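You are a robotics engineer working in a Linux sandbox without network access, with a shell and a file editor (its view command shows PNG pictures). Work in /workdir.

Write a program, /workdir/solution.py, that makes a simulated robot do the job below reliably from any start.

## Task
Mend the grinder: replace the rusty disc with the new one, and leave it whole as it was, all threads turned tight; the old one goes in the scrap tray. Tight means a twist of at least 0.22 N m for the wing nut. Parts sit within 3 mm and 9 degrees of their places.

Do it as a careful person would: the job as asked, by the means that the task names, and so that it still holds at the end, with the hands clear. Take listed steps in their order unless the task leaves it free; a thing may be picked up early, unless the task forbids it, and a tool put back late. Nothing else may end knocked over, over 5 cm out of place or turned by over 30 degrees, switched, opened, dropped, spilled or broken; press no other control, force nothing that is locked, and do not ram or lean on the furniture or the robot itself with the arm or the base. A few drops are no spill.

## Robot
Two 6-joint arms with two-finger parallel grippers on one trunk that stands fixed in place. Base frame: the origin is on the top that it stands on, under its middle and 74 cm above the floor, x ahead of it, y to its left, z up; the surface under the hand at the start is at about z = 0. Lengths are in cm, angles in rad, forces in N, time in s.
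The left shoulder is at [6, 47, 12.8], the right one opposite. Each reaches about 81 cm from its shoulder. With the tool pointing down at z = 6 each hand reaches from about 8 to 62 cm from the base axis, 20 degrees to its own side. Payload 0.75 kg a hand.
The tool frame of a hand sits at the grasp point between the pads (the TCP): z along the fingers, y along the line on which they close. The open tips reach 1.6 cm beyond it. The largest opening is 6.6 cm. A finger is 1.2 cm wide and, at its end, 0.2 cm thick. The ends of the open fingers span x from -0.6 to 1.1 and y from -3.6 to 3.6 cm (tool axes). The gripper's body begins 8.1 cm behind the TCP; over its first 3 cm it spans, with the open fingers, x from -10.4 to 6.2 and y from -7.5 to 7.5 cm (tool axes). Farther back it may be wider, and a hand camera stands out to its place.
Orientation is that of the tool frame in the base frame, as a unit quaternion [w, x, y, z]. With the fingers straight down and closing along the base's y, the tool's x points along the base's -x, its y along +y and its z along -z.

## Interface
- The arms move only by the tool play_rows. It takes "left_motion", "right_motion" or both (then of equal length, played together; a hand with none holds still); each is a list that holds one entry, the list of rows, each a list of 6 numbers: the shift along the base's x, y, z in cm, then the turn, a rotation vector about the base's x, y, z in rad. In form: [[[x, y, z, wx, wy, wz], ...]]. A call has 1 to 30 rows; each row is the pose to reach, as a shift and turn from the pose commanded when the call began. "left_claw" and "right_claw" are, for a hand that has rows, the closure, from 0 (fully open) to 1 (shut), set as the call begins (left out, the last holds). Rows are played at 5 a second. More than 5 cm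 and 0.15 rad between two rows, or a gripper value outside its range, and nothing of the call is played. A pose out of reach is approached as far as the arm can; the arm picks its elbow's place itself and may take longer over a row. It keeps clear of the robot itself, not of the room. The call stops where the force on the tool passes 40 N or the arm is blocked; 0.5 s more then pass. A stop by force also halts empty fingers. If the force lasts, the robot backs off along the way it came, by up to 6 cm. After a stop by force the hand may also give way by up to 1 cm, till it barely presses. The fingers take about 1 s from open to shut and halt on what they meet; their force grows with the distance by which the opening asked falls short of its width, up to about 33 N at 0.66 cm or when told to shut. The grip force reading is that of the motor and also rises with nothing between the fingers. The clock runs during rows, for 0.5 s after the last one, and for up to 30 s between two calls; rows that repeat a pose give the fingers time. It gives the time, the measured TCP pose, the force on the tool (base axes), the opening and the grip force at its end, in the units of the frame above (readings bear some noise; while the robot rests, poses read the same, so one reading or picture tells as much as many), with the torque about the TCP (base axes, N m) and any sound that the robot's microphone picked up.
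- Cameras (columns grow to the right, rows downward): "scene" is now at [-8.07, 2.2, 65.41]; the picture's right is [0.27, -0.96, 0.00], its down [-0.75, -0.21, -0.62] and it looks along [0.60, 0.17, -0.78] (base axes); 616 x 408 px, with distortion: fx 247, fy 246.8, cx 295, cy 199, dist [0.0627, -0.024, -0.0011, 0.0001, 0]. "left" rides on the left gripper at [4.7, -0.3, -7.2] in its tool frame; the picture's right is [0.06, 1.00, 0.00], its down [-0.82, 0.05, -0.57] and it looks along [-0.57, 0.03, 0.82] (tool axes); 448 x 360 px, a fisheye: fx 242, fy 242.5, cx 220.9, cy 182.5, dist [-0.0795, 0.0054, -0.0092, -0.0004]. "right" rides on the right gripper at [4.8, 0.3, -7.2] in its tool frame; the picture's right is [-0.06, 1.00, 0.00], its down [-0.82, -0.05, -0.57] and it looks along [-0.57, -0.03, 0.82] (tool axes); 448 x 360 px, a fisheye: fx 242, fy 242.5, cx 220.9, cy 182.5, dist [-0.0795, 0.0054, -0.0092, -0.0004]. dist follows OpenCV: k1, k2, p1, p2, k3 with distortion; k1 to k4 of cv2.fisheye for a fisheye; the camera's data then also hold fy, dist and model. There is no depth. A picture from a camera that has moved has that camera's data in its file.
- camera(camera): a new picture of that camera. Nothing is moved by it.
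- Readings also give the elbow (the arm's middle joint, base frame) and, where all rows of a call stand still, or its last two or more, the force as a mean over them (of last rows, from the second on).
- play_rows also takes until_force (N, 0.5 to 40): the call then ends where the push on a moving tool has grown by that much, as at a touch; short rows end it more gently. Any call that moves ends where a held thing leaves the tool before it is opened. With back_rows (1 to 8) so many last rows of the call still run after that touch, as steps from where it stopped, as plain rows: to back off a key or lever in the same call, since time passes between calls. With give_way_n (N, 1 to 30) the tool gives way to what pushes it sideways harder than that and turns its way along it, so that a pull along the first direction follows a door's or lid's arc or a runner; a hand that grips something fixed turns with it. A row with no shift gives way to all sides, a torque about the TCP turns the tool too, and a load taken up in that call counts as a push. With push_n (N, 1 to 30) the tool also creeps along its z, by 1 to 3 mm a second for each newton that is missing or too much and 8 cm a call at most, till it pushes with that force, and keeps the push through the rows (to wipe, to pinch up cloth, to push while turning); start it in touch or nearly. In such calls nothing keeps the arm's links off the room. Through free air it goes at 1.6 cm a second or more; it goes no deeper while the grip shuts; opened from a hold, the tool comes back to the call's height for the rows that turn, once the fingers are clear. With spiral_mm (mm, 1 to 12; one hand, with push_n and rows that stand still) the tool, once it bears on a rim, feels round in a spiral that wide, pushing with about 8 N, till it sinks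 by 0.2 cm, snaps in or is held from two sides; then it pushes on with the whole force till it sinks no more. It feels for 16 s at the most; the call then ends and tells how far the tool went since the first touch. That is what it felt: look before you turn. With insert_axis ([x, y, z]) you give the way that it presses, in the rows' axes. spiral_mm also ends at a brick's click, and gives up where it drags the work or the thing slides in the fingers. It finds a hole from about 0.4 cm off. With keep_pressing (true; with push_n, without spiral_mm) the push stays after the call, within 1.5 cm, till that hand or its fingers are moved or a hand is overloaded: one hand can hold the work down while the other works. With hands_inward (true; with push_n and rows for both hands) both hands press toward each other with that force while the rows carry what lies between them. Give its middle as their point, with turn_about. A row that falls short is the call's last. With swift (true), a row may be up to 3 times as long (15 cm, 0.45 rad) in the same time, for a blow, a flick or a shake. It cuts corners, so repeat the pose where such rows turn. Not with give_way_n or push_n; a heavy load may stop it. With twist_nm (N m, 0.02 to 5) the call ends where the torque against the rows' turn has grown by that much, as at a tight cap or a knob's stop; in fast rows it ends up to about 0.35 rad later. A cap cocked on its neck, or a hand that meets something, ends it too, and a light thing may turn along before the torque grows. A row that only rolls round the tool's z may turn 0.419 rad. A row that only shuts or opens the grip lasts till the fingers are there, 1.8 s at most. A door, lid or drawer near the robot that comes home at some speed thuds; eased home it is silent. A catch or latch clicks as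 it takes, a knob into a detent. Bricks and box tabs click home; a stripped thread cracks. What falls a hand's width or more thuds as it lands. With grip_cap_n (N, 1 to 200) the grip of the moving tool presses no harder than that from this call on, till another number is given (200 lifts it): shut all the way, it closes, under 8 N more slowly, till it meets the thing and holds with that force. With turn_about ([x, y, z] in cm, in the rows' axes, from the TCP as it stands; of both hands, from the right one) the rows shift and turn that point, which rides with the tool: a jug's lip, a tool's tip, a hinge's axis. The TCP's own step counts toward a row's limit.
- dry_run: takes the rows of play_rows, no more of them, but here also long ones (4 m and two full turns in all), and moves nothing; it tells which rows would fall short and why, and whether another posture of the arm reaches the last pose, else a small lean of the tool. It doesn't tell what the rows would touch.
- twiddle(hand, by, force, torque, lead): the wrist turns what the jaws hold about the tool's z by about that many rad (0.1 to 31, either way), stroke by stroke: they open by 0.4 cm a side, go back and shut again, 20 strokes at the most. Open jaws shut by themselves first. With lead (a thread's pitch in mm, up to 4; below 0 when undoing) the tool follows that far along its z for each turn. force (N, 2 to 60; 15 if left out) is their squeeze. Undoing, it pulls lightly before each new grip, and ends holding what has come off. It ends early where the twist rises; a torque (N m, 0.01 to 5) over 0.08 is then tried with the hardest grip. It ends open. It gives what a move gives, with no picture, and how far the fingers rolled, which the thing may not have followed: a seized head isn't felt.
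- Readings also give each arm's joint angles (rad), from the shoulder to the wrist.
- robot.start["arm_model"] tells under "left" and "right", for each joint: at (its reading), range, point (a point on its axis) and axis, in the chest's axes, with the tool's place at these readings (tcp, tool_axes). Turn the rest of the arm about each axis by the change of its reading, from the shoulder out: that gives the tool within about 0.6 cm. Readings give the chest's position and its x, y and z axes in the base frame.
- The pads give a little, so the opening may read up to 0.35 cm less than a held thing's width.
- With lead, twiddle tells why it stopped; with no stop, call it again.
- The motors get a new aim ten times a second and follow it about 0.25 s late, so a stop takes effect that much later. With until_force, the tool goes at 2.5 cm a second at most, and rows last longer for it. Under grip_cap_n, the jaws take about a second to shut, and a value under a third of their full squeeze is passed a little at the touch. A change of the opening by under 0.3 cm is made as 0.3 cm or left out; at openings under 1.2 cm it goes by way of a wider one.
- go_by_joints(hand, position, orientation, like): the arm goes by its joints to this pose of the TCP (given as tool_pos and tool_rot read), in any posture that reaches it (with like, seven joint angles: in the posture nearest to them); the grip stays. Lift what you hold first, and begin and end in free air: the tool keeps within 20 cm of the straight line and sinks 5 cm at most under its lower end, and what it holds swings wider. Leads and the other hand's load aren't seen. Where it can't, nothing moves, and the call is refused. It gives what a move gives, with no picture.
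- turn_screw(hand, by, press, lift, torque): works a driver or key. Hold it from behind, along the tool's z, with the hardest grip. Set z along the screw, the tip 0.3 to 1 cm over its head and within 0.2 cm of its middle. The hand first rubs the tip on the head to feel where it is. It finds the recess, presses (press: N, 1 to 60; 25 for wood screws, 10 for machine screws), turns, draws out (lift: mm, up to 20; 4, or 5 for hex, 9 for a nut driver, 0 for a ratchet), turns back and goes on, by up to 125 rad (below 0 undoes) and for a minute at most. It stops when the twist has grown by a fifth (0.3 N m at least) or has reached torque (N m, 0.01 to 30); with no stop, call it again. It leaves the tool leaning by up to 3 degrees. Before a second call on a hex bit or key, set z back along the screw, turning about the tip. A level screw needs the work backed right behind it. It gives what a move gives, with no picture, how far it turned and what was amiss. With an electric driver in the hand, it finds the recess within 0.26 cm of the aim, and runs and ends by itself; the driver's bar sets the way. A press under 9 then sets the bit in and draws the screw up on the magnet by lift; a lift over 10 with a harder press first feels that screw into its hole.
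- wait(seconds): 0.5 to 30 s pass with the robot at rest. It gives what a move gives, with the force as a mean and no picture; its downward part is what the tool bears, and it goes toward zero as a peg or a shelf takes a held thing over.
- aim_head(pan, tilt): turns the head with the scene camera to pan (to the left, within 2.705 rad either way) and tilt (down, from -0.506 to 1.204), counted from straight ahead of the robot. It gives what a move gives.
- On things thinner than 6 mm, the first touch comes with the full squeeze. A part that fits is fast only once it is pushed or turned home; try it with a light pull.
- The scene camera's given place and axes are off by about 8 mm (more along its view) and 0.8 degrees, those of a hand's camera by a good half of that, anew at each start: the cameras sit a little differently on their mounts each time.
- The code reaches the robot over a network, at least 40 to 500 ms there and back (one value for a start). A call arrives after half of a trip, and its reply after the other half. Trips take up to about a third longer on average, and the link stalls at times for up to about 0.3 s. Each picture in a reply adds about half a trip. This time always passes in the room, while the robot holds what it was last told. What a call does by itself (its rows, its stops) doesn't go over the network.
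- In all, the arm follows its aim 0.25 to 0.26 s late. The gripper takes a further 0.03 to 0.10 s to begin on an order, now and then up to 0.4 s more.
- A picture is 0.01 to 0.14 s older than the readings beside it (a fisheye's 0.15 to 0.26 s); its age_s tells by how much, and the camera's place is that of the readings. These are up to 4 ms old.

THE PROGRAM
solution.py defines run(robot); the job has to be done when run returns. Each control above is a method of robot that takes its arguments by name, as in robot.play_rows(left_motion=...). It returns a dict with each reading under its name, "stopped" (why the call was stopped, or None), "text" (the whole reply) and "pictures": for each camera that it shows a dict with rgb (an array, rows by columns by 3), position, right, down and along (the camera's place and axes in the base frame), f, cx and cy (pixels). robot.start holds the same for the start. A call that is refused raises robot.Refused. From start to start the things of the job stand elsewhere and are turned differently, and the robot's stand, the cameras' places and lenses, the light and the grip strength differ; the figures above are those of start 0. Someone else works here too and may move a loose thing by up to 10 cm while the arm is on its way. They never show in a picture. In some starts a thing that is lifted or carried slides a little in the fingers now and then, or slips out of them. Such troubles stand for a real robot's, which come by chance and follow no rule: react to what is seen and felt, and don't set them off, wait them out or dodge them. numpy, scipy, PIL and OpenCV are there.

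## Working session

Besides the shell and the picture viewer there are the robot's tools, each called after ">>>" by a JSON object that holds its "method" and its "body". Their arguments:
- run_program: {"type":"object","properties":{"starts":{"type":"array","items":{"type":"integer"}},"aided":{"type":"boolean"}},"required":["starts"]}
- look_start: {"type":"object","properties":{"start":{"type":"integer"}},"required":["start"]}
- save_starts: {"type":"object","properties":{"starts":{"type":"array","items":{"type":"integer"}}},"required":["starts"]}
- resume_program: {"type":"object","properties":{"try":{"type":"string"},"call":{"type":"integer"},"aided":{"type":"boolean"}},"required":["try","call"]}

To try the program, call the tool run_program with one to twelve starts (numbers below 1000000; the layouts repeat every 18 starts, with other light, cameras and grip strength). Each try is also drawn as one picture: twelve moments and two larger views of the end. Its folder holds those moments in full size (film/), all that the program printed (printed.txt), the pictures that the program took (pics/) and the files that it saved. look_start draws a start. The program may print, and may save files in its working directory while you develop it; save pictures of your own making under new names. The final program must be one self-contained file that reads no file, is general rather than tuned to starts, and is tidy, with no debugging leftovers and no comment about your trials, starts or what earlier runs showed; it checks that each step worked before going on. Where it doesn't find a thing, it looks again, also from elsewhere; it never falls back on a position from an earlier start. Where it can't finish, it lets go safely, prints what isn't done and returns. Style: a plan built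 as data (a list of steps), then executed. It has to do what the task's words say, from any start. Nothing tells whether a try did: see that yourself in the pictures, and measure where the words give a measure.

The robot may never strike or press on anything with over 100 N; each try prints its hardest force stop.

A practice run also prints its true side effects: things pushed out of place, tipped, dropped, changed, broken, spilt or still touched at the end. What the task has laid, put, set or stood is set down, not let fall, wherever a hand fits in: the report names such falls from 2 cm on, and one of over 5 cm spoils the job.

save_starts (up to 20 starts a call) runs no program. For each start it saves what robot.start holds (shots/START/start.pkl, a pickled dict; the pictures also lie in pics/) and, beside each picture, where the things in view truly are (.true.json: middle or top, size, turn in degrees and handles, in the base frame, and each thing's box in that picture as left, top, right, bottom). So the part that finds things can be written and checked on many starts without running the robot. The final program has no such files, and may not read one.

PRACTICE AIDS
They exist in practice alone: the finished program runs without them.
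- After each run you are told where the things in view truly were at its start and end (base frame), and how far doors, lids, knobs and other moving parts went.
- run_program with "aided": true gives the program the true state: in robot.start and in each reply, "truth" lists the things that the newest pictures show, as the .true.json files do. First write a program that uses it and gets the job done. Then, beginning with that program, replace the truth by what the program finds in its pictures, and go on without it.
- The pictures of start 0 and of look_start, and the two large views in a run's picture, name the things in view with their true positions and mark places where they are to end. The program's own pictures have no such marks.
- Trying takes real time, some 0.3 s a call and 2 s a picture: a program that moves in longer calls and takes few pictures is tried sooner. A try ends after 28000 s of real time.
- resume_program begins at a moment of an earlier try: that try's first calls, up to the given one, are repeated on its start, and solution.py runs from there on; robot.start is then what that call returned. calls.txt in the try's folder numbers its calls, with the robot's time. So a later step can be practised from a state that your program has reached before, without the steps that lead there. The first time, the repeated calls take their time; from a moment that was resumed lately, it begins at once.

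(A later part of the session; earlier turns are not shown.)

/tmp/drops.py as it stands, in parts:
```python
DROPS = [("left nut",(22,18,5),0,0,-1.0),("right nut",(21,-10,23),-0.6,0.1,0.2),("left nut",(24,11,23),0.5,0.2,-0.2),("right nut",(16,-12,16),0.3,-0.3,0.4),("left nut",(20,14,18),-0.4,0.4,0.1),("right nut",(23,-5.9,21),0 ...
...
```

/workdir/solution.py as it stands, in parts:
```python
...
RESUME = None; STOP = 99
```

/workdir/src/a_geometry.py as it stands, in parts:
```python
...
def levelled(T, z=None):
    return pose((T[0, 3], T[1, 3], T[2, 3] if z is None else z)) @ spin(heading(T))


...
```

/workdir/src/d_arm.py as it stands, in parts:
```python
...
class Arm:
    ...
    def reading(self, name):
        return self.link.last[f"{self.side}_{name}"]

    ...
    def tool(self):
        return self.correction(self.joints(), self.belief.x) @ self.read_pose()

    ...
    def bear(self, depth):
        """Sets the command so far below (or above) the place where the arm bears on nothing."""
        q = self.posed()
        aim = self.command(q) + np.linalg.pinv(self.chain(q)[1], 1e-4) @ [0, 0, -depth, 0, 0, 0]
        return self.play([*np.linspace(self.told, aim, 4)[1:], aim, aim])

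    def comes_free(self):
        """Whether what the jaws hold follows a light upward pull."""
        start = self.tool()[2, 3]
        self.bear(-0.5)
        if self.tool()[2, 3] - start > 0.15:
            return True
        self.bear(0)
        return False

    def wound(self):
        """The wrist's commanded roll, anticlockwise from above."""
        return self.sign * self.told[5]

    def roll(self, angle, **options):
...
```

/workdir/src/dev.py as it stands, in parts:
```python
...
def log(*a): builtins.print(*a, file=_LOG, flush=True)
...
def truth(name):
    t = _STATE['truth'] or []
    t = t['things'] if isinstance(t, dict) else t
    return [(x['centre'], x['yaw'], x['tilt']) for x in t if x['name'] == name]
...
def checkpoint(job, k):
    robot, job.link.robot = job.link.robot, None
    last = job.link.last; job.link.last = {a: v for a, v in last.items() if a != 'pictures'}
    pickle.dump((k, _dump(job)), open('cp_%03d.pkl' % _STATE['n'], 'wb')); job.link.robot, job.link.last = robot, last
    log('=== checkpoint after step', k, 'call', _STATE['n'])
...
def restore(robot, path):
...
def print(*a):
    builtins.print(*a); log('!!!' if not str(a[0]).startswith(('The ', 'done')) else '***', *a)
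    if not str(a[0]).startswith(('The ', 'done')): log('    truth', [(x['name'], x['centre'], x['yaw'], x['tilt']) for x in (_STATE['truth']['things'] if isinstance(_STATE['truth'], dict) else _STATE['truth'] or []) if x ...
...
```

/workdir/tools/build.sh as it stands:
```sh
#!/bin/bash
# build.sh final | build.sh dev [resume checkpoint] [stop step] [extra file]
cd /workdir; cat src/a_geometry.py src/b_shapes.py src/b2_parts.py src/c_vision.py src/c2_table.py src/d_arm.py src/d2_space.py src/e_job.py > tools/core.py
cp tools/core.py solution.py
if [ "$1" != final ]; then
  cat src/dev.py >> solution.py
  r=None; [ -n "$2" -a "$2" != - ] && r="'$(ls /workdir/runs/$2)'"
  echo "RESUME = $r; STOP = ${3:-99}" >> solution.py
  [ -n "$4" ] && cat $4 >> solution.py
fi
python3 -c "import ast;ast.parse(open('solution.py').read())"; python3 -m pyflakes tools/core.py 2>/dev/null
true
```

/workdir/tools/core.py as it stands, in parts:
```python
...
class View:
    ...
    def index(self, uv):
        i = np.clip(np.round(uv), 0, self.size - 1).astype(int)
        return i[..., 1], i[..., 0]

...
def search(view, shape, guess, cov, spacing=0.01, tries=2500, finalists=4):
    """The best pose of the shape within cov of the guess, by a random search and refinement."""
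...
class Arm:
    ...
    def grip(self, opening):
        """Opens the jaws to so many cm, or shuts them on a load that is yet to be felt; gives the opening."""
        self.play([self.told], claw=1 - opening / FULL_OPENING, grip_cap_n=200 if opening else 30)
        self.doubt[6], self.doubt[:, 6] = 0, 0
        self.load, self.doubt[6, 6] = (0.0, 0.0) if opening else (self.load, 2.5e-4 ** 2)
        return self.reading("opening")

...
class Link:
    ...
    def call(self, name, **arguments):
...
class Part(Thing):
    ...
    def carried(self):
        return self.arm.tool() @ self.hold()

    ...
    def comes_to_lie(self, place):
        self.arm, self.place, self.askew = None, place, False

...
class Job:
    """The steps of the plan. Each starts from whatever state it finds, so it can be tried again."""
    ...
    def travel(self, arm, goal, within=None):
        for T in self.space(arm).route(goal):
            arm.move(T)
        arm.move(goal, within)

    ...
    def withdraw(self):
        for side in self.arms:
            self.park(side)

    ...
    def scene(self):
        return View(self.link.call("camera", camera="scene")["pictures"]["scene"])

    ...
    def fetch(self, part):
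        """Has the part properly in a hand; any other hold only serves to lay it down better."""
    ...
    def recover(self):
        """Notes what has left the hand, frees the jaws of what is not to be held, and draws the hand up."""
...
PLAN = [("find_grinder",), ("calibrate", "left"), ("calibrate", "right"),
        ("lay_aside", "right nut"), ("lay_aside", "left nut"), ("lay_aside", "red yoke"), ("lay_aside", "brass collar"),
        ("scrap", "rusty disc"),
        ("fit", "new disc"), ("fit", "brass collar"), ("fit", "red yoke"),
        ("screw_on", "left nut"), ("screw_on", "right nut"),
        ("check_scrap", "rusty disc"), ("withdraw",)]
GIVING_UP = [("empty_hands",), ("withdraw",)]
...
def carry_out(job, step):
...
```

```bash
cd /workdir && cat > /tmp/pull.py <<'E'
import glob,re
rows=[]
for f in sorted(glob.glob('/workdir/runs/0[3-5]*/log.txt')):
    L=[l for l in open(f) if l.startswith(('#','!!!','>'))]
    for i,l in enumerate(L):
        if "{'twist_nm': 0.55}" in l and i+2<len(L) and ' n5 ' in L[i+1]:
            def g(l):
                m=re.search(r'-> \[(\S+) (\S+) (\S+)\].* F \[(\S+) (\S+) (\S+)\]',l); return [float(x) for x in m.groups()] if m else None
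            a,b=g(l),g(L[i+1])
            if a and b: rows.append((round(b[2]-a[2],2), b[5], a[5], a[2], 'FREE' if L[i+2].startswith('> take') else '', f.split('/')[-2]))
rows.sort()
print(len(rows))
for r in rows: print(r)
E
python3 /tmp/pull.py
```

```text
78
(-0.01, -12.24, 0.5, 18.86, '', '037_start41')
(-0.01, -10.06, 1.3, 18.86, '', '042_start56')
(0.0, -13.53, 2.2, 18.7, '', '030_start35')
(0.0, -12.81, 0.9, 19.01, '', '037_start48')
(0.0, -12.66, 2.3, 18.76, '', '037_start39')
(0.0, -12.23, -9.0, 18.7, '', '050_start78')
(0.0, -11.98, 5.5, 18.94, '', '030_start30')
(0.0, -11.08, -0.1, 18.66, '', '037_start43')
(0.0, -10.92, 0.7, 18.89, '', '037_start38')
(0.0, -9.79, 3.2, 18.68, '', '037_start46')
(0.0, -9.31, 6.0, 18.69, '', '050_start78')
(0.0, -9.01, 4.7, 18.78, '', '037_start42')
(0.0, -8.43, 0.1, 18.82, '', '037_start40')
(0.0, -7.84, 0.7, 18.7, '', '037_start39')
(0.0, -6.44, -0.4, 18.81, '', '050_start82')
(0.0, -5.36, 1.2, 18.77, '', '037_start44')
(0.01, -13.42, 0.3, 18.81, '', '037_start45')
(0.01, -13.37, 4.6, 18.81, '', '037_start37')
(0.01, -12.95, 5.2, 18.97, '', '030_start30')
(0.01, -12.9, -0.3, 18.9, '', '037_start47')
(0.01, -12.65, 3.2, 18.92, '', '037_start48')
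(0.01, -12.56, 3.9, 18.81, '', '042_start56')
(0.01, -12.02, 4.9, 18.79, '', '037_start44')
(0.01, -11.71, 5.5, 18.91, '', '037_start41')
(0.01, -11.14, 0.8, 18.86, '', '030_start36')
(0.01, -11.06, 3.0, 18.79, '', '037_start42')
(0.01, -10.99, -0.1, 18.74, '', '037_start46')
(0.01, -10.76, 1.2, 18.81, '', '030_start36')
(0.01, -9.83, -0.3, 18.69, '', '030_start35')
(0.01, -9.43, 6.7, 18.74, '', '037_start45')
(0.01, -9.22, -0.9, 18.75, '', '037_start37')
(0.01, -8.92, 0.4, 18.74, '', '037_start43')
(0.01, -8.77, 4.4, 18.85, '', '037_start40')
(0.01, -8.16, 2.4, 18.87, '', '037_start38')
(0.02, -11.17, 3.2, 18.56, '', '050_start82')
(0.02, -11.06, 4.7, 18.77, '', '037_start47')
(0.09, -3.25, 0.7, 18.72, '', '037_start42')
(0.12, -2.64, -0.9, 18.85, '', '037_start42')
(0.13, -1.38, 0.0, 18.91, '', '030_start36')
(0.14, -2.35, 0.5, 18.83, '', '037_start42')
(0.14, -1.86, -0.7, 19.01, '', '037_start48')
(0.15, -2.22, 1.7, 18.72, '', '037_start46')
(0.18, -2.89, 0.2, 18.79, 'FREE', '037_start45')
(0.19, -2.71, 3.3, 18.86, 'FREE', '030_start36')
(0.19, -2.5, 0.4, 18.9, 'FREE', '042_start56')
(0.19, -2.29, 0.3, 18.89, 'FREE', '037_start38')
(0.2, -2.44, 0.1, 18.8, 'FREE', '037_start43')
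(0.2, -2.32, 1.2, 18.86, 'FREE', '037_start45')
(0.21, -3.0, 1.5, 18.77, 'FREE', '050_start78')
(0.21, -2.89, 1.2, 18.79, 'FREE', '037_start42')
(0.21, -2.77, 0.2, 18.77, 'FREE', '037_start43')
(0.21, -2.39, 0.9, 19.03, 'FREE', '030_start30')
(0.21, -1.05, -0.7, 18.9, 'FREE', '037_start44')
(0.22, -2.08, -0.1, 18.77, 'FREE', '037_start37')
(0.24, -2.79, -0.3, 18.86, 'FREE', '037_start42')
(0.24, -2.35, 0.2, 18.83, 'FREE', '037_start39')
(0.25, -3.03, 1.5, 18.82, 'FREE', '037_start40')
(0.25, -2.25, 0.2, 18.92, 'FREE', '037_start47')
(0.28, -1.49, 0.5, 18.9, 'FREE', '037_start46')
(0.29, -2.19, -0.3, 18.77, 'FREE', '030_start35')
(0.3, -2.52, 1.2, 18.7, 'FREE', '030_start35')
(0.3, -2.5, 0.9, 18.75, 'FREE', '050_start82')
(0.3, -2.33, -0.3, 18.78, 'FREE', '050_start78')
(0.3, -2.11, 0.1, 18.86, 'FREE', '042_start56')
(0.3, -2.05, -0.4, 18.84, 'FREE', '037_start46')
(0.34, -2.32, 0.0, 19.02, 'FREE', '037_start47')
(0.35, -2.59, -0.7, 18.84, 'FREE', '037_start44')
(0.35, -1.96, -0.2, 18.89, 'FREE', '030_start36')
(0.36, -1.59, 0.6, 18.95, 'FREE', '037_start38')
(0.4, -2.35, -0.9, 18.89, 'FREE', '037_start41')
(0.4, -1.84, 0.2, 18.89, 'FREE', '037_start48')
(0.41, -1.94, 1.2, 18.91, 'FREE', '037_start37')
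(0.44, -2.67, 0.4, 18.86, 'FREE', '037_start40')
(0.45, -1.92, -0.5, 19.13, 'FREE', '030_start30')
(0.47, -2.11, 0.6, 18.9, 'FREE', '037_start39')
(0.48, -2.48, 0.5, 18.86, 'FREE', '037_start48')
(0.48, -1.78, 1.5, 18.92, 'FREE', '050_start82')
(0.49, -2.44, -0.2, 19.03, 'FREE', '037_start41')
```

```bash
cd /workdir && python3 - <<'E'
import sys; sys.path.insert(0,'tools')
p='src/d_arm.py'; s=open(p).read()
old=s[s.index('    def comes_free(self):'):s.index('    def wound(self):')]
new='''    def comes_free(self):
        """Whether what the jaws hold follows an upward pull before that has grown firm."""
        start = self.tool()[2, 3]
        for pull in (0.5, 0.8):
            self.bear(-pull)
            if self.tool()[2, 3] - start > 0.06:
                return True
            if self.reading("contact_force")[2] < -5:
                break
        self.bear(0)
        return False

'''
open(p,'w').write(s.replace(old,new))
E
cat tools/drop.sh; cat src/x_drop.py; ls runs/050_start82 runs/050_start78; grep -n "checkpoint" runs/050_start82/log.txt runs/050_start78/log.txt; cat src/x_hand.py
```

```text
#!/bin/bash
# drop.sh checkpoint 'python list'
cd /workdir; (echo "DROPS = $2"; cat src/x_drop.py) > /tmp/drops.py; tools/build.sh dev $1 99 /tmp/drops.py

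def tr(part): return [t for t in truth('wing nut' if part.threaded else part.name) if not part.threaded or not any(o is not part and o.threaded and (o.seated and t[0][2] > 16.5 and abs(t[0][1] - 1 - o.seat[1, 3]) < 1 or o.place is not None and norm(o.place[:2, 3] - t[0][:2]) < 1.5) for o in _STATE['job'].parts.values())]
def run(robot):
    job, done = restore(robot, RESUME); _STATE['truth'] = robot.start.get('truth'); t = _time.process_time(); _STATE['job'] = job
    try:
        for name, p, yaw, pitch, roll in DROPS:
            part = job.parts[name]; log('>>> DROP', name, p, yaw, pitch, roll)
            try:
                if p is not None:
                    carry_out(job, ('fetch_part', name)); arm = job.fetch(part)
                    job.travel(arm, hand(p, yaw, pitch, roll))
                    place = levelled(part.carried(), 0); arm.grip(6.6); part.comes_to_lie(place)
                    job.link.call('wait', seconds=1)
                    job.recover()
            except Trouble as e:
                log('setup failed', e); print('setup', name, e); continue
            log('DROPPED', tr(part)); first = tr(part); t0 = job.link.last['time_s']
            ok = carry_out(job, ('fetch_part', name)) and carry_out(job, ('lay_aside', name))
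            job.link.call('play_rows', left_motion=[[[0] * 6]]); job.withdraw(); job.scene()
            builtins.print('RESULT', _STATE['n'], name, first, '->', ok, tr(part), round(job.link.last['time_s'] - t0)); log('RESULT', ok, tr(part))
            checkpoint(job, done)
    finally:
        log('cpu', _time.process_time() - t); pickle.dump(_EV, open('events.pkl', 'wb'))
Job.fetch_part = lambda self, name: self.fetch(self.parts[name])
runs/050_start78:
calls.txt
cp_005.pkl
cp_012.pkl
cp_020.pkl
cp_101.pkl
cp_181.pkl
cp_202.pkl
cp_224.pkl
cp_250.pkl
cp_289.pkl
cp_317.pkl
cp_352.pkl
cp_438.pkl
cp_535.pkl
cp_537.pkl
events.pkl
film
film.png
log.txt
pics
printed.txt
solution.py

runs/050_start82:
calls.txt
cp_005.pkl
cp_012.pkl
cp_020.pkl
cp_098.pkl
cp_180.pkl
cp_200.pkl
cp_242.pkl
cp_267.pkl
cp_299.pkl
cp_327.pkl
cp_360.pkl
cp_466.pkl
cp_561.pkl
cp_563.pkl
events.pkl
film
film.png
log.txt
pics
printed.txt
solution.py
runs/050_start82/log.txt:20:=== checkpoint after step 0 call 5
runs/050_start82/log.txt:35:=== checkpoint after step 1 call 12
runs/050_start82/log.txt:52:=== checkpoint after step 2 call 20
runs/050_start82/log.txt:173:=== checkpoint after step 3 call 98
runs/050_start82/log.txt:299:=== checkpoint after step 4 call 180
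runs/050_start82/log.txt:336:=== checkpoint after step 5 call 200
runs/050_start82/log.txt:428:=== checkpoint after step 6 call 242
runs/050_start82/log.txt:475:=== checkpoint after step 7 call 267
runs/050_start82/log.txt:538:=== checkpoint after step 8 call 299
runs/050_start82/log.txt:595:=== checkpoint after step 9 call 327
runs/050_start82/log.txt:674:=== checkpoint after step 10 call 360
runs/050_start82/log.txt:853:=== checkpoint after step 11 call 466
runs/050_start82/log.txt:1006:=== checkpoint after step 12 call 561
runs/050_start82/log.txt:1012:=== checkpoint after step 13 call 563
runs/050_start82/log.txt:1014:=== checkpoint after step 14 call 563
runs/050_start78/log.txt:22:=== checkpoint after step 0 call 5
runs/050_start78/log.txt:37:=== checkpoint after step 1 call 12
runs/050_start78/log.txt:54:=== checkpoint after step 2 call 20
runs/050_start78/log.txt:178:=== checkpoint after step 3 call 101
runs/050_start78/log.txt:302:=== checkpoint after step 4 call 181
runs/050_start78/log.txt:340:=== checkpoint after step 5 call 202
runs/050_start78/log.txt:380:=== checkpoint after step 6 call 224
runs/050_start78/log.txt:428:=== checkpoint after step 7 call 250
runs/050_start78/log.txt:498:=== checkpoint after step 8 call 289
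runs/050_start78/log.txt:555:=== checkpoint after step 9 call 317
runs/050_start78/log.txt:636:=== checkpoint after step 10 call 352
runs/050_start78/log.txt:779:=== checkpoint after step 11 call 438
runs/050_start78/log.txt:936:=== checkpoint after step 12 call 535
runs/050_start78/log.txt:942:=== checkpoint after step 13 call 537
runs/050_start78/log.txt:944:=== checkpoint after step 14 call 537

def run(robot):
    job = Job(robot); arm = job.arms['right']; out = []
    job.link.call('aim_head', pan=0, tilt=0.9)
    job.arms['left'].move(hand((21, 36, 26), 0))
    for op in (0.0,):
        arm.grip(op)
        arm.move(hand((30, -5, 28), 0))
        base = hand((28, 8, 30), 1.57, -1.3)
        if base[1, 2] < 0: base = hand((28, 8, 30), 1.57, 1.3)
        arm.move(base)
        for k in range(8):
            goal = -2.75 + k * 0.785
            arm.roll(goal - arm.wound())
            p = job.link.call('camera', camera='scene')['pictures']['scene']
            out.append((p, arm.read_pose()))
    arm.roll(-arm.wound()); arm.move(hand((21, -36, 26), 0))
    out.append((job.link.call('camera', camera='scene')['pictures']['scene'], arm.read_pose()))
    pickle.dump(out, open('hand.pkl', 'wb'))
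```

```bash
cd /workdir && sed -n 428,475p runs/050_start82/log.txt | cut -c1-220; cat runs/049_start82/printed.txt
cat > src/x_drop2.py <<'E'

def run(robot):
    job, done = restore(robot, RESUME); _STATE['truth'] = robot.start.get('truth'); t = _time.process_time(); _STATE['job'] = job
    try:
        for name, where, upto in DROPS:
            part = job.parts[name]; log('>>> DROP', name)
            carry_out(job, ('fetch_part', name)); arm = job.fetch(part)
            job.travel(arm, where(job), 0.2)
            place = levelled(part.carried(), 0); arm.grip(6.6); part.comes_to_lie(place)
            job.link.call('wait', seconds=1)
            job.recover(); job.withdraw(); job.scene()
            builtins.print('DROPPED', _STATE['n'], truth(name)); t0 = job.link.last['time_s']
            for k in upto:
                ok = carry_out(job, PLAN[k])
                builtins.print('RESULT', _STATE['n'], PLAN[k], ok, truth(name), round(job.link.last['time_s'] - t0))
                if not ok:
                    for g in GIVING_UP: carry_out(job, g)
                    return
            checkpoint(job, done)
    finally:
        log('cpu', _time.process_time() - t); pickle.dump(_EV, open('events.pkl', 'wb'))
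Job.fetch_part = lambda self, name: self.fetch(self.parts[name])
E
cat > tools/drop2.sh <<'E'
#!/bin/bash
cd /workdir; (echo "DROPS = $2"; cat src/x_drop2.py) > /tmp/drops.py; tools/build.sh dev $1 99 /tmp/drops.py
E
chmod +x tools/drop2.sh; grep -n "TRAY" src/b2_parts.py
```

```text
=== checkpoint after step 6 call 242
>>> scrap rusty disc
> reach_for rusty disc 
> travel  
#243 t484 play r n13 [-0.14 -0.20 18.01 -0.00 -0.00 -0.01]  -> [13.67 -24.08 23.14] lean 28.5 hd 45 F [-0.40 -0.90 -0.20] Tz 0.0 op 3.81 gf 0.0  
#244 t487 play r n12 [7.48 -12.08 3.05 0.21 -0.47 -0.78]  -> [20.86 -36.04 26.00] lean 0.2 hd 0 F [-0.60 0.00 -1.00] Tz -0.03 op 3.81 gf 0.1  
#245 t488 play l n1 [0.00 0.00 0.00 0.00 0.00 0.00] {'grip_cap_n': 200, 'left_claw': 0.32} -> [20.97 35.83 26.11] lean 0.2 hd 0 F [-0.46 0.10 0.14] Tz 0.01 op 4.44 gf 0.1  
> travel  
#246 t493 play l n19 [1.59 -34.57 -1.86 -0.02 -0.08 -1.57]  -> [22.45 0.66 23.06] lean 0.2 hd -90 F [1.00 -4.30 0.50] Tz 0.01 op 4.44 gf 0.1  
#247 t495 play l n8 [0.00 -0.04 -5.27 -0.00 -0.00 0.01]  -> [22.41 0.94 17.65] lean 0.1 hd -90 F [-1.00 2.00 -2.20] Tz 0.0 op 4.44 gf 0.0  
#248 camera left
   fit joined score 0.51 n 1205 strain 0.1 step [-0.05 -0.00 -0.00 -0.03 0.07 -0.01] sd [0.01 0.02 0.01 0.07 0.05 0.05] [22.38 1.14 -0.07] lean 0.2 hd 0
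#249 t497 play l n6 [0.02 -0.10 -1.77 -0.00 0.00 0.00]  -> [22.36 1.02 15.58] lean 0.3 hd -90 F [-0.70 1.10 -0.70] Tz 0.04 op 4.44 gf 0.0  
#250 t499 play l n5 [0.04 -0.09 0.06 -0.00 0.00 -0.00]  -> [22.39 0.81 16.19] lean 0.3 hd -90 F [0.10 -2.20 0.40] Tz 0.03 op 4.44 gf 0.1  
#251 t500 play l n5 [-0.01 0.03 -0.03 -0.00 -0.00 0.00]  -> [22.36 0.88 15.88] lean 0.2 hd -90 F [-0.90 2.30 -1.70] Tz 0.06 op 4.44 gf 0.0  
#252 camera left
   fit joined score 0.51 n 1304 strain 5.6 step [0.01 -0.12 0.13 -0.22 -0.02 -0.00] sd [0.01 0.01 0.01 0.06 0.04 0.04] [22.42 1.03 0.06] lean 0.2 hd 0
#253 t502 play l n6 [0.03 -0.12 -1.06 0.00 0.00 0.00]  -> [22.42 0.77 14.83] lean 0.3 hd -90 F [-1.80 3.30 -1.60] Tz -0.02 op 4.44 gf 0.0  
> take  rusty disc 
#254 t503 play l n1 [0.00 0.00 0.00 0.00 0.00 0.00] {'grip_cap_n': 30, 'left_claw': 1.0} -> [22.43 0.78 14.87] lean 0.3 hd -90 F [-1.28 3.24 -0.82] Tz 0.05 op 2.74 gf 33.3  
#255 t507 play l n15 [-0.08 0.13 4.18 -0.00 0.00 -0.01] {'until_force': 18} -> [22.47 0.76 18.79] lean 0.3 hd -90 F [-0.20 -0.70 -1.90] Tz 0.01 op 2.74 gf 32.9  
< take None [([22.8, 1.0, 17.1], -90.0, 0)] [([20.0, 1.0, 8.6], -90.0, 0)]
> find scrap tray 
#256 camera scene
   fit joined score 0.58 n 467 strain 2.5 step [0.80 -1.00 0.82 0.33 -0.41 -0.22] sd [0.08 0.05 0.14 0.25 0.27 0.23] [23.22 0.11 0.73] lean 0.4 hd -0
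> examine scrap tray  
> travel  
#257 t510 play l n7 [0.02 0.11 4.03 0.00 -0.00 -0.00]  -> [22.50 0.68 22.74] lean 0.5 hd -90 F [2.20 -5.70 0.90] Tz 0.02 op 2.74 gf 32.9  
#258 t514 play l n18 [2.63 28.18 -0.90 0.02 0.08 1.57]  -> [25.17 29.41 23.05] lean 0.3 hd 0 F [0.00 0.20 -1.40] Tz 0.0 op 2.74 gf 33.2  
#259 t517 play l n12 [0.30 -0.12 -15.03 0.01 -0.00 0.02]  -> [25.21 29.29 8.03] lean 0.3 hd 0 F [0.20 0.80 -3.00] Tz 0.01 op 2.74 gf 32.2  
#260 camera left
   fit DISC score 0.41 n 684 strain 1.5 step [0.01 0.07 -0.11 -0.97 0.06 0.17] sd [0.00 0.00 0.01 0.18 0.18 0.14] [24.82 29.26 5.25] lean 1.3 hd 90
   best(F0 at [25.13 29.31 0.00]) TRAY score 0.85 n 213 strain 2.7 step [0.02 -0.03 -0.53 -0.15 -0.35 8.07] sd [0.01 0.01 0.02 0.28 0.22 0.14] [25.13 29.27 -0.53] lean 0.4 hd -30
   fit TRAY score 0.84 n 213 strain 1.9 step [-0.00 -0.00 -0.53 -0.17 -0.33 -0.00] sd [0.01 0.01 0.02 0.28 0.23 0.14] [25.13 29.27 -0.53] lean 0.4 hd -30
> set_down rusty disc 
> travel  
#261 t520 play l n7 [0.49 0.07 -2.88 -0.00 0.02 0.00]  -> [25.57 29.29 5.27] lean 1.3 hd -0 F [-0.30 1.60 -2.50] Tz 0.06 op 2.74 gf 33.0  
#262 camera left
   fit DISC score 0.43 n 696 strain 0.7 step [-0.00 0.00 0.02 1.42 0.24 -0.35] sd [0.00 0.00 0.01 0.16 0.19 0.15] [25.11 29.30 2.42] lean 1.6 hd 90
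#263 t523 play l n18 [0.07 0.05 -3.51 0.00 -0.00 0.00] {'until_force': 5} -> [25.57 29.20 3.20] lean 1.1 hd -0 F [-0.10 0.70 5.30] Tz 0.02 op 2.74 gf 33.2 stopped in row 11 (left hand): the force on the tool changed by a
> let_go rusty disc
#264 t525 play l n5 [0.24 -0.25 0.47 -0.01 -0.02 -0.00]  -> [25.49 29.33 3.25] lean 1.4 hd -0 F [1.38 -0.85 -4.55] Tz 0.0 op 2.74 gf 32.5  
#265 t526 play l n1 [0.00 0.00 0.00 0.00 0.00 0.00] {'grip_cap_n': 200, 'left_claw': 0.32} -> [25.57 29.26 3.34] lean 1.4 hd -0 F [0.16 -0.20 -3.15] Tz 0.02 op 4.51 gf 0.0  
#266 t528 play l n9 [-0.06 0.06 3.54 0.01 0.01 -0.00]  -> [25.76 29.18 7.18] lean 1.1 hd -0 F [1.10 -0.30 -1.10] Tz 0.0 op 4.51 gf 0.1  
#267 camera left
< let_go  [([25.4, 29.2, 1.4], 0.0, 0)] [([20.0, 1.0, 8.6], -90.0, 0)]
   fit DISC score 0.38 n 627 strain 0.1 step [0.13 0.07 -0.02 0.31 -0.07 0.58] sd [0.01 0.01 0.02 0.26 0.27 0.20] [25.05 29.32 0.38] lean 0.3 hd 90
=== checkpoint after step 7 call 267
scrap rusty disc: the left arm was stopped: stopped in row 11 (left hand): the held thing left the tool; the commanded pose is now the measured one
scrap rusty disc: there is no room to lay the rusty disc down
scrap rusty disc: there is no room to lay the rusty disc down
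scrap rusty disc: there is no room to lay the rusty disc down
scrap rusty disc: there is no room to lay the rusty disc down
scrap rusty disc: there is no room to lay the rusty disc down
scrap rusty disc: there is no room to lay the rusty disc down
scrap rusty disc: there is no room to lay the rusty disc down
scrap rusty disc: there is no room to lay the rusty disc down
scrap rusty disc: there is no room to lay the rusty disc down
scrap rusty disc: there is no room to lay the rusty disc down
scrap rusty disc: there is no room to lay the rusty disc down
scrap rusty disc: there is no room to lay the rusty disc down
scrap rusty disc: there is no room to lay the rusty disc down
empty_hands: there is no room to lay the rusty disc down
empty_hands: there is no room to lay the rusty disc down
empty_hands: there is no room to lay the rusty disc down
empty_hands: there is no room to lay the rusty disc down
empty_hands: there is no room to lay the rusty disc down
empty_hands: there is no room to lay the rusty disc down
empty_hands: there is no room to lay the rusty disc down
empty_hands: there is no room to lay the rusty disc down
empty_hands: there is no room to lay the rusty disc down
empty_hands: there is no room to lay the rusty disc down
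empty_hands: there is no room to lay the rusty disc down
empty_hands: there is no room to lay the rusty disc down
empty_hands: there is no room to lay the rusty disc down
empty_hands: there is no room to lay the rusty disc down
Not done: scrap rusty disc; fit new disc; fit brass collar; fit red yoke; screw_on left nut; screw_on right nut; check_scrap rusty disc; withdraw
38:TRAY_RIM = np.vstack([apply(spin(k * PI / 2), ring(1.5, 2.2, 12)[:4] + [6, 6, 0]) for k in range(4)])
39:TRAY = Shape(marks=[(TRAY_RIM, UPWARD)])
40:TRAY_WALLS = Shape.joined([(Shape([block(6.9, 7.5, -7.5, 7.5, 0, 2.2)]), spin(k * PI / 2)) for k in range(4)])
```

```bash
cd /workdir && tools/drop2.sh 050_start82/cp_242.pkl '[("rusty disc", lambda j: hand((26.5, 22.5, 9), 0), [7]), ("rusty disc", lambda j: hand((31.5, 33, 10), 0.3, 0.2), [7]), ("rusty disc", lambda j: hand((22, 20, 14), 0.0, 0.1), [7]), ("rusty disc", lambda j: hand((24.5, 24, 20), -0.4, 0.0), [7, 8, 9, 10, 11, 12, 13, 14])]'
```

```text
(no output)
```

>>> {"method": "resume_program", "body": {"try": "050_start82", "call": 242, "aided": true}}

```text
start 82: the program ran to its end; ended at 1259 s after 380 calls; force stops 0; side effects: mill nut0 is still touched; picture: runs/051_start82/film.png
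truly, at the start (base frame, cm): new disc middle [31.2, -28.2, 1.9], turned 124.0 degrees; brass collar middle [22.8, 1.0, 14.7], turned -90.0 degrees; red yoke middle [22.8, 1.0, 16.8], turned -90.0 degrees; wing nut middle [22.8, 7.2, 17.3], turned -90.0 degrees; wing nut middle [22.8, -5.2, 17.3], turned -90.0 degrees; rusty disc middle [22.8, 1.0, 13.2], turned -90.0 degrees; mill scrap top [25.3, 29.1, 0.4], turned -120.0 degrees; masa grinder middle [20.0, 1.0, 8.6], turned -90.0 degrees; spares board middle [30.5, -21.4, 0.5], turned -107.0 degrees; scrap tray middle [25.3, 29.1, 1.1], turned -120.0 degrees; masa grinder leaflet middle [52.5, 39.6, 13.3], turned -80.0 degrees
truly, at the end (base frame, cm): new disc middle [22.8, 1.0, 13.2], turned -179.0 degrees; brass collar middle [22.8, 0.9, 14.7], turned 23.0 degrees; red yoke middle [22.7, 1.0, 16.8], turned -90.0 degrees; wing nut middle [-12.8, 19.0, 22.2], turned 106.0 degrees; wing nut middle [15.4, -18.5, 1.0], turned -22.0 degrees; rusty disc middle [25.2, 29.3, 1.4], turned 0.0 degrees; mill scrap top [25.3, 29.1, 0.4], turned -120.0 degrees; spares board middle [30.5, -21.4, 0.5], turned -107.0 degrees; masa grinder middle [20.0, 1.0, 8.6], turned -90.0 degrees; pink t-shirt middle [58.6, -37.6, 3.3], its own corners (two of the hem, then the upper outer ends) [[49.3, -39.8, 0.6], [57.9, -41.7, 0.2], [66.4, -44.7, 0.2], [54.7, -28.3, 0.1]], the middle of its top edge [67.5, -34.1, 1.5], 22% lying open
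0, 0)] 173
RESULT 547 ('fit', 'red yoke') True [([25.2, 29.3, 1.4], 0.0, 0)] 256
screw_on left nut: there is no room to lay the left nut down
screw_on left nut: the left hand cannot reach [15.1 13.8  6.8]
screw_on left nut: the left hand cannot reach [15.1 13.8  6.8]
screw_on left nut: the left hand cannot reach [15.1 13.8  6.8]
screw_on left nut: the left hand cannot reach [15.1 13.8  6.8]
screw_on left nut: the left hand cannot reach [15.1 13.8  6.8]
screw_on left nut: the left hand cannot reach [15.1 13.8  6.8]
screw_on left nut: the left hand cannot reach [15.1 13.8  6.8]
screw_on left nut: the left hand cannot reach [15.1 13.8  6.8]
screw_on left nut: the left hand cannot reach [15.1 13.8  6.8]
screw_on left nut: the left hand cannot reach [15.1 13.8  6.8]
screw_on left nut: the left hand cannot reach [15.1 13.8  6.8]
screw_on left nut: the left hand cannot reach [15.1 13.8  6.8]
screw_on left nut: the left hand cannot reach [15.1 13.8  6.8]
RESULT 588 ('screw_on', 'left nut') False [([25.2, 29.3, 1.4], 0.0, 0)] 394
empty_hands: the left hand cannot reach [15.1 13.8  6.8]
empty_hands: the left hand cannot reach [15.1 13.8  6.8]
empty_hands: the left hand cannot reach [15.1 13.8  6.8]
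empty_hands: the left hand cannot reach [15.1 13.8  6.8]
empty_hands: the left hand cannot reach [15.1 13.8  6.8]
empty_hands: the left hand cannot reach [15.1 13.8  6.8]
empty_hands: the left hand cannot reach [15.1 13.8  6.8]
empty_hands: the left hand cannot reach [15.1 13.8  6.8]
empty_hands: the left hand cannot reach [15.1 13.8  6.8]
empty_hands: the left hand cannot reach [15.1 13.8  6.8]
empty_hands: the left hand cannot reach [15.1 13.8  6.8]
empty_hands: the left hand cannot reach [15.1 13.8  6.8]
empty_hands: the left hand cannot reach [15.1 13.8  6.8]
empty_hands: the left hand cannot reach [15.1 13.8  6.8]
withdraw: something holds the left arm back
withdraw: something holds the left arm back
withdraw: something holds the left arm back
withdraw: something holds the left arm back
withdraw: something holds the left arm back
withdraw: something holds the left arm back
withdraw: something holds the left arm back
withdraw: the left hand cannot reach [21. 36. 26.]
withdraw: the left hand cannot reach [21. 36. 26.]
withdraw: the left hand cannot reach [21. 36. 26.]
withdraw: the left hand cannot reach [21. 36. 26.]
withdraw: the left hand cannot reach [21. 36. 26.]
withdraw: the left hand cannot reach [21. 36. 26.]
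withdraw: the left hand cannot reach [21. 36. 26.]
```

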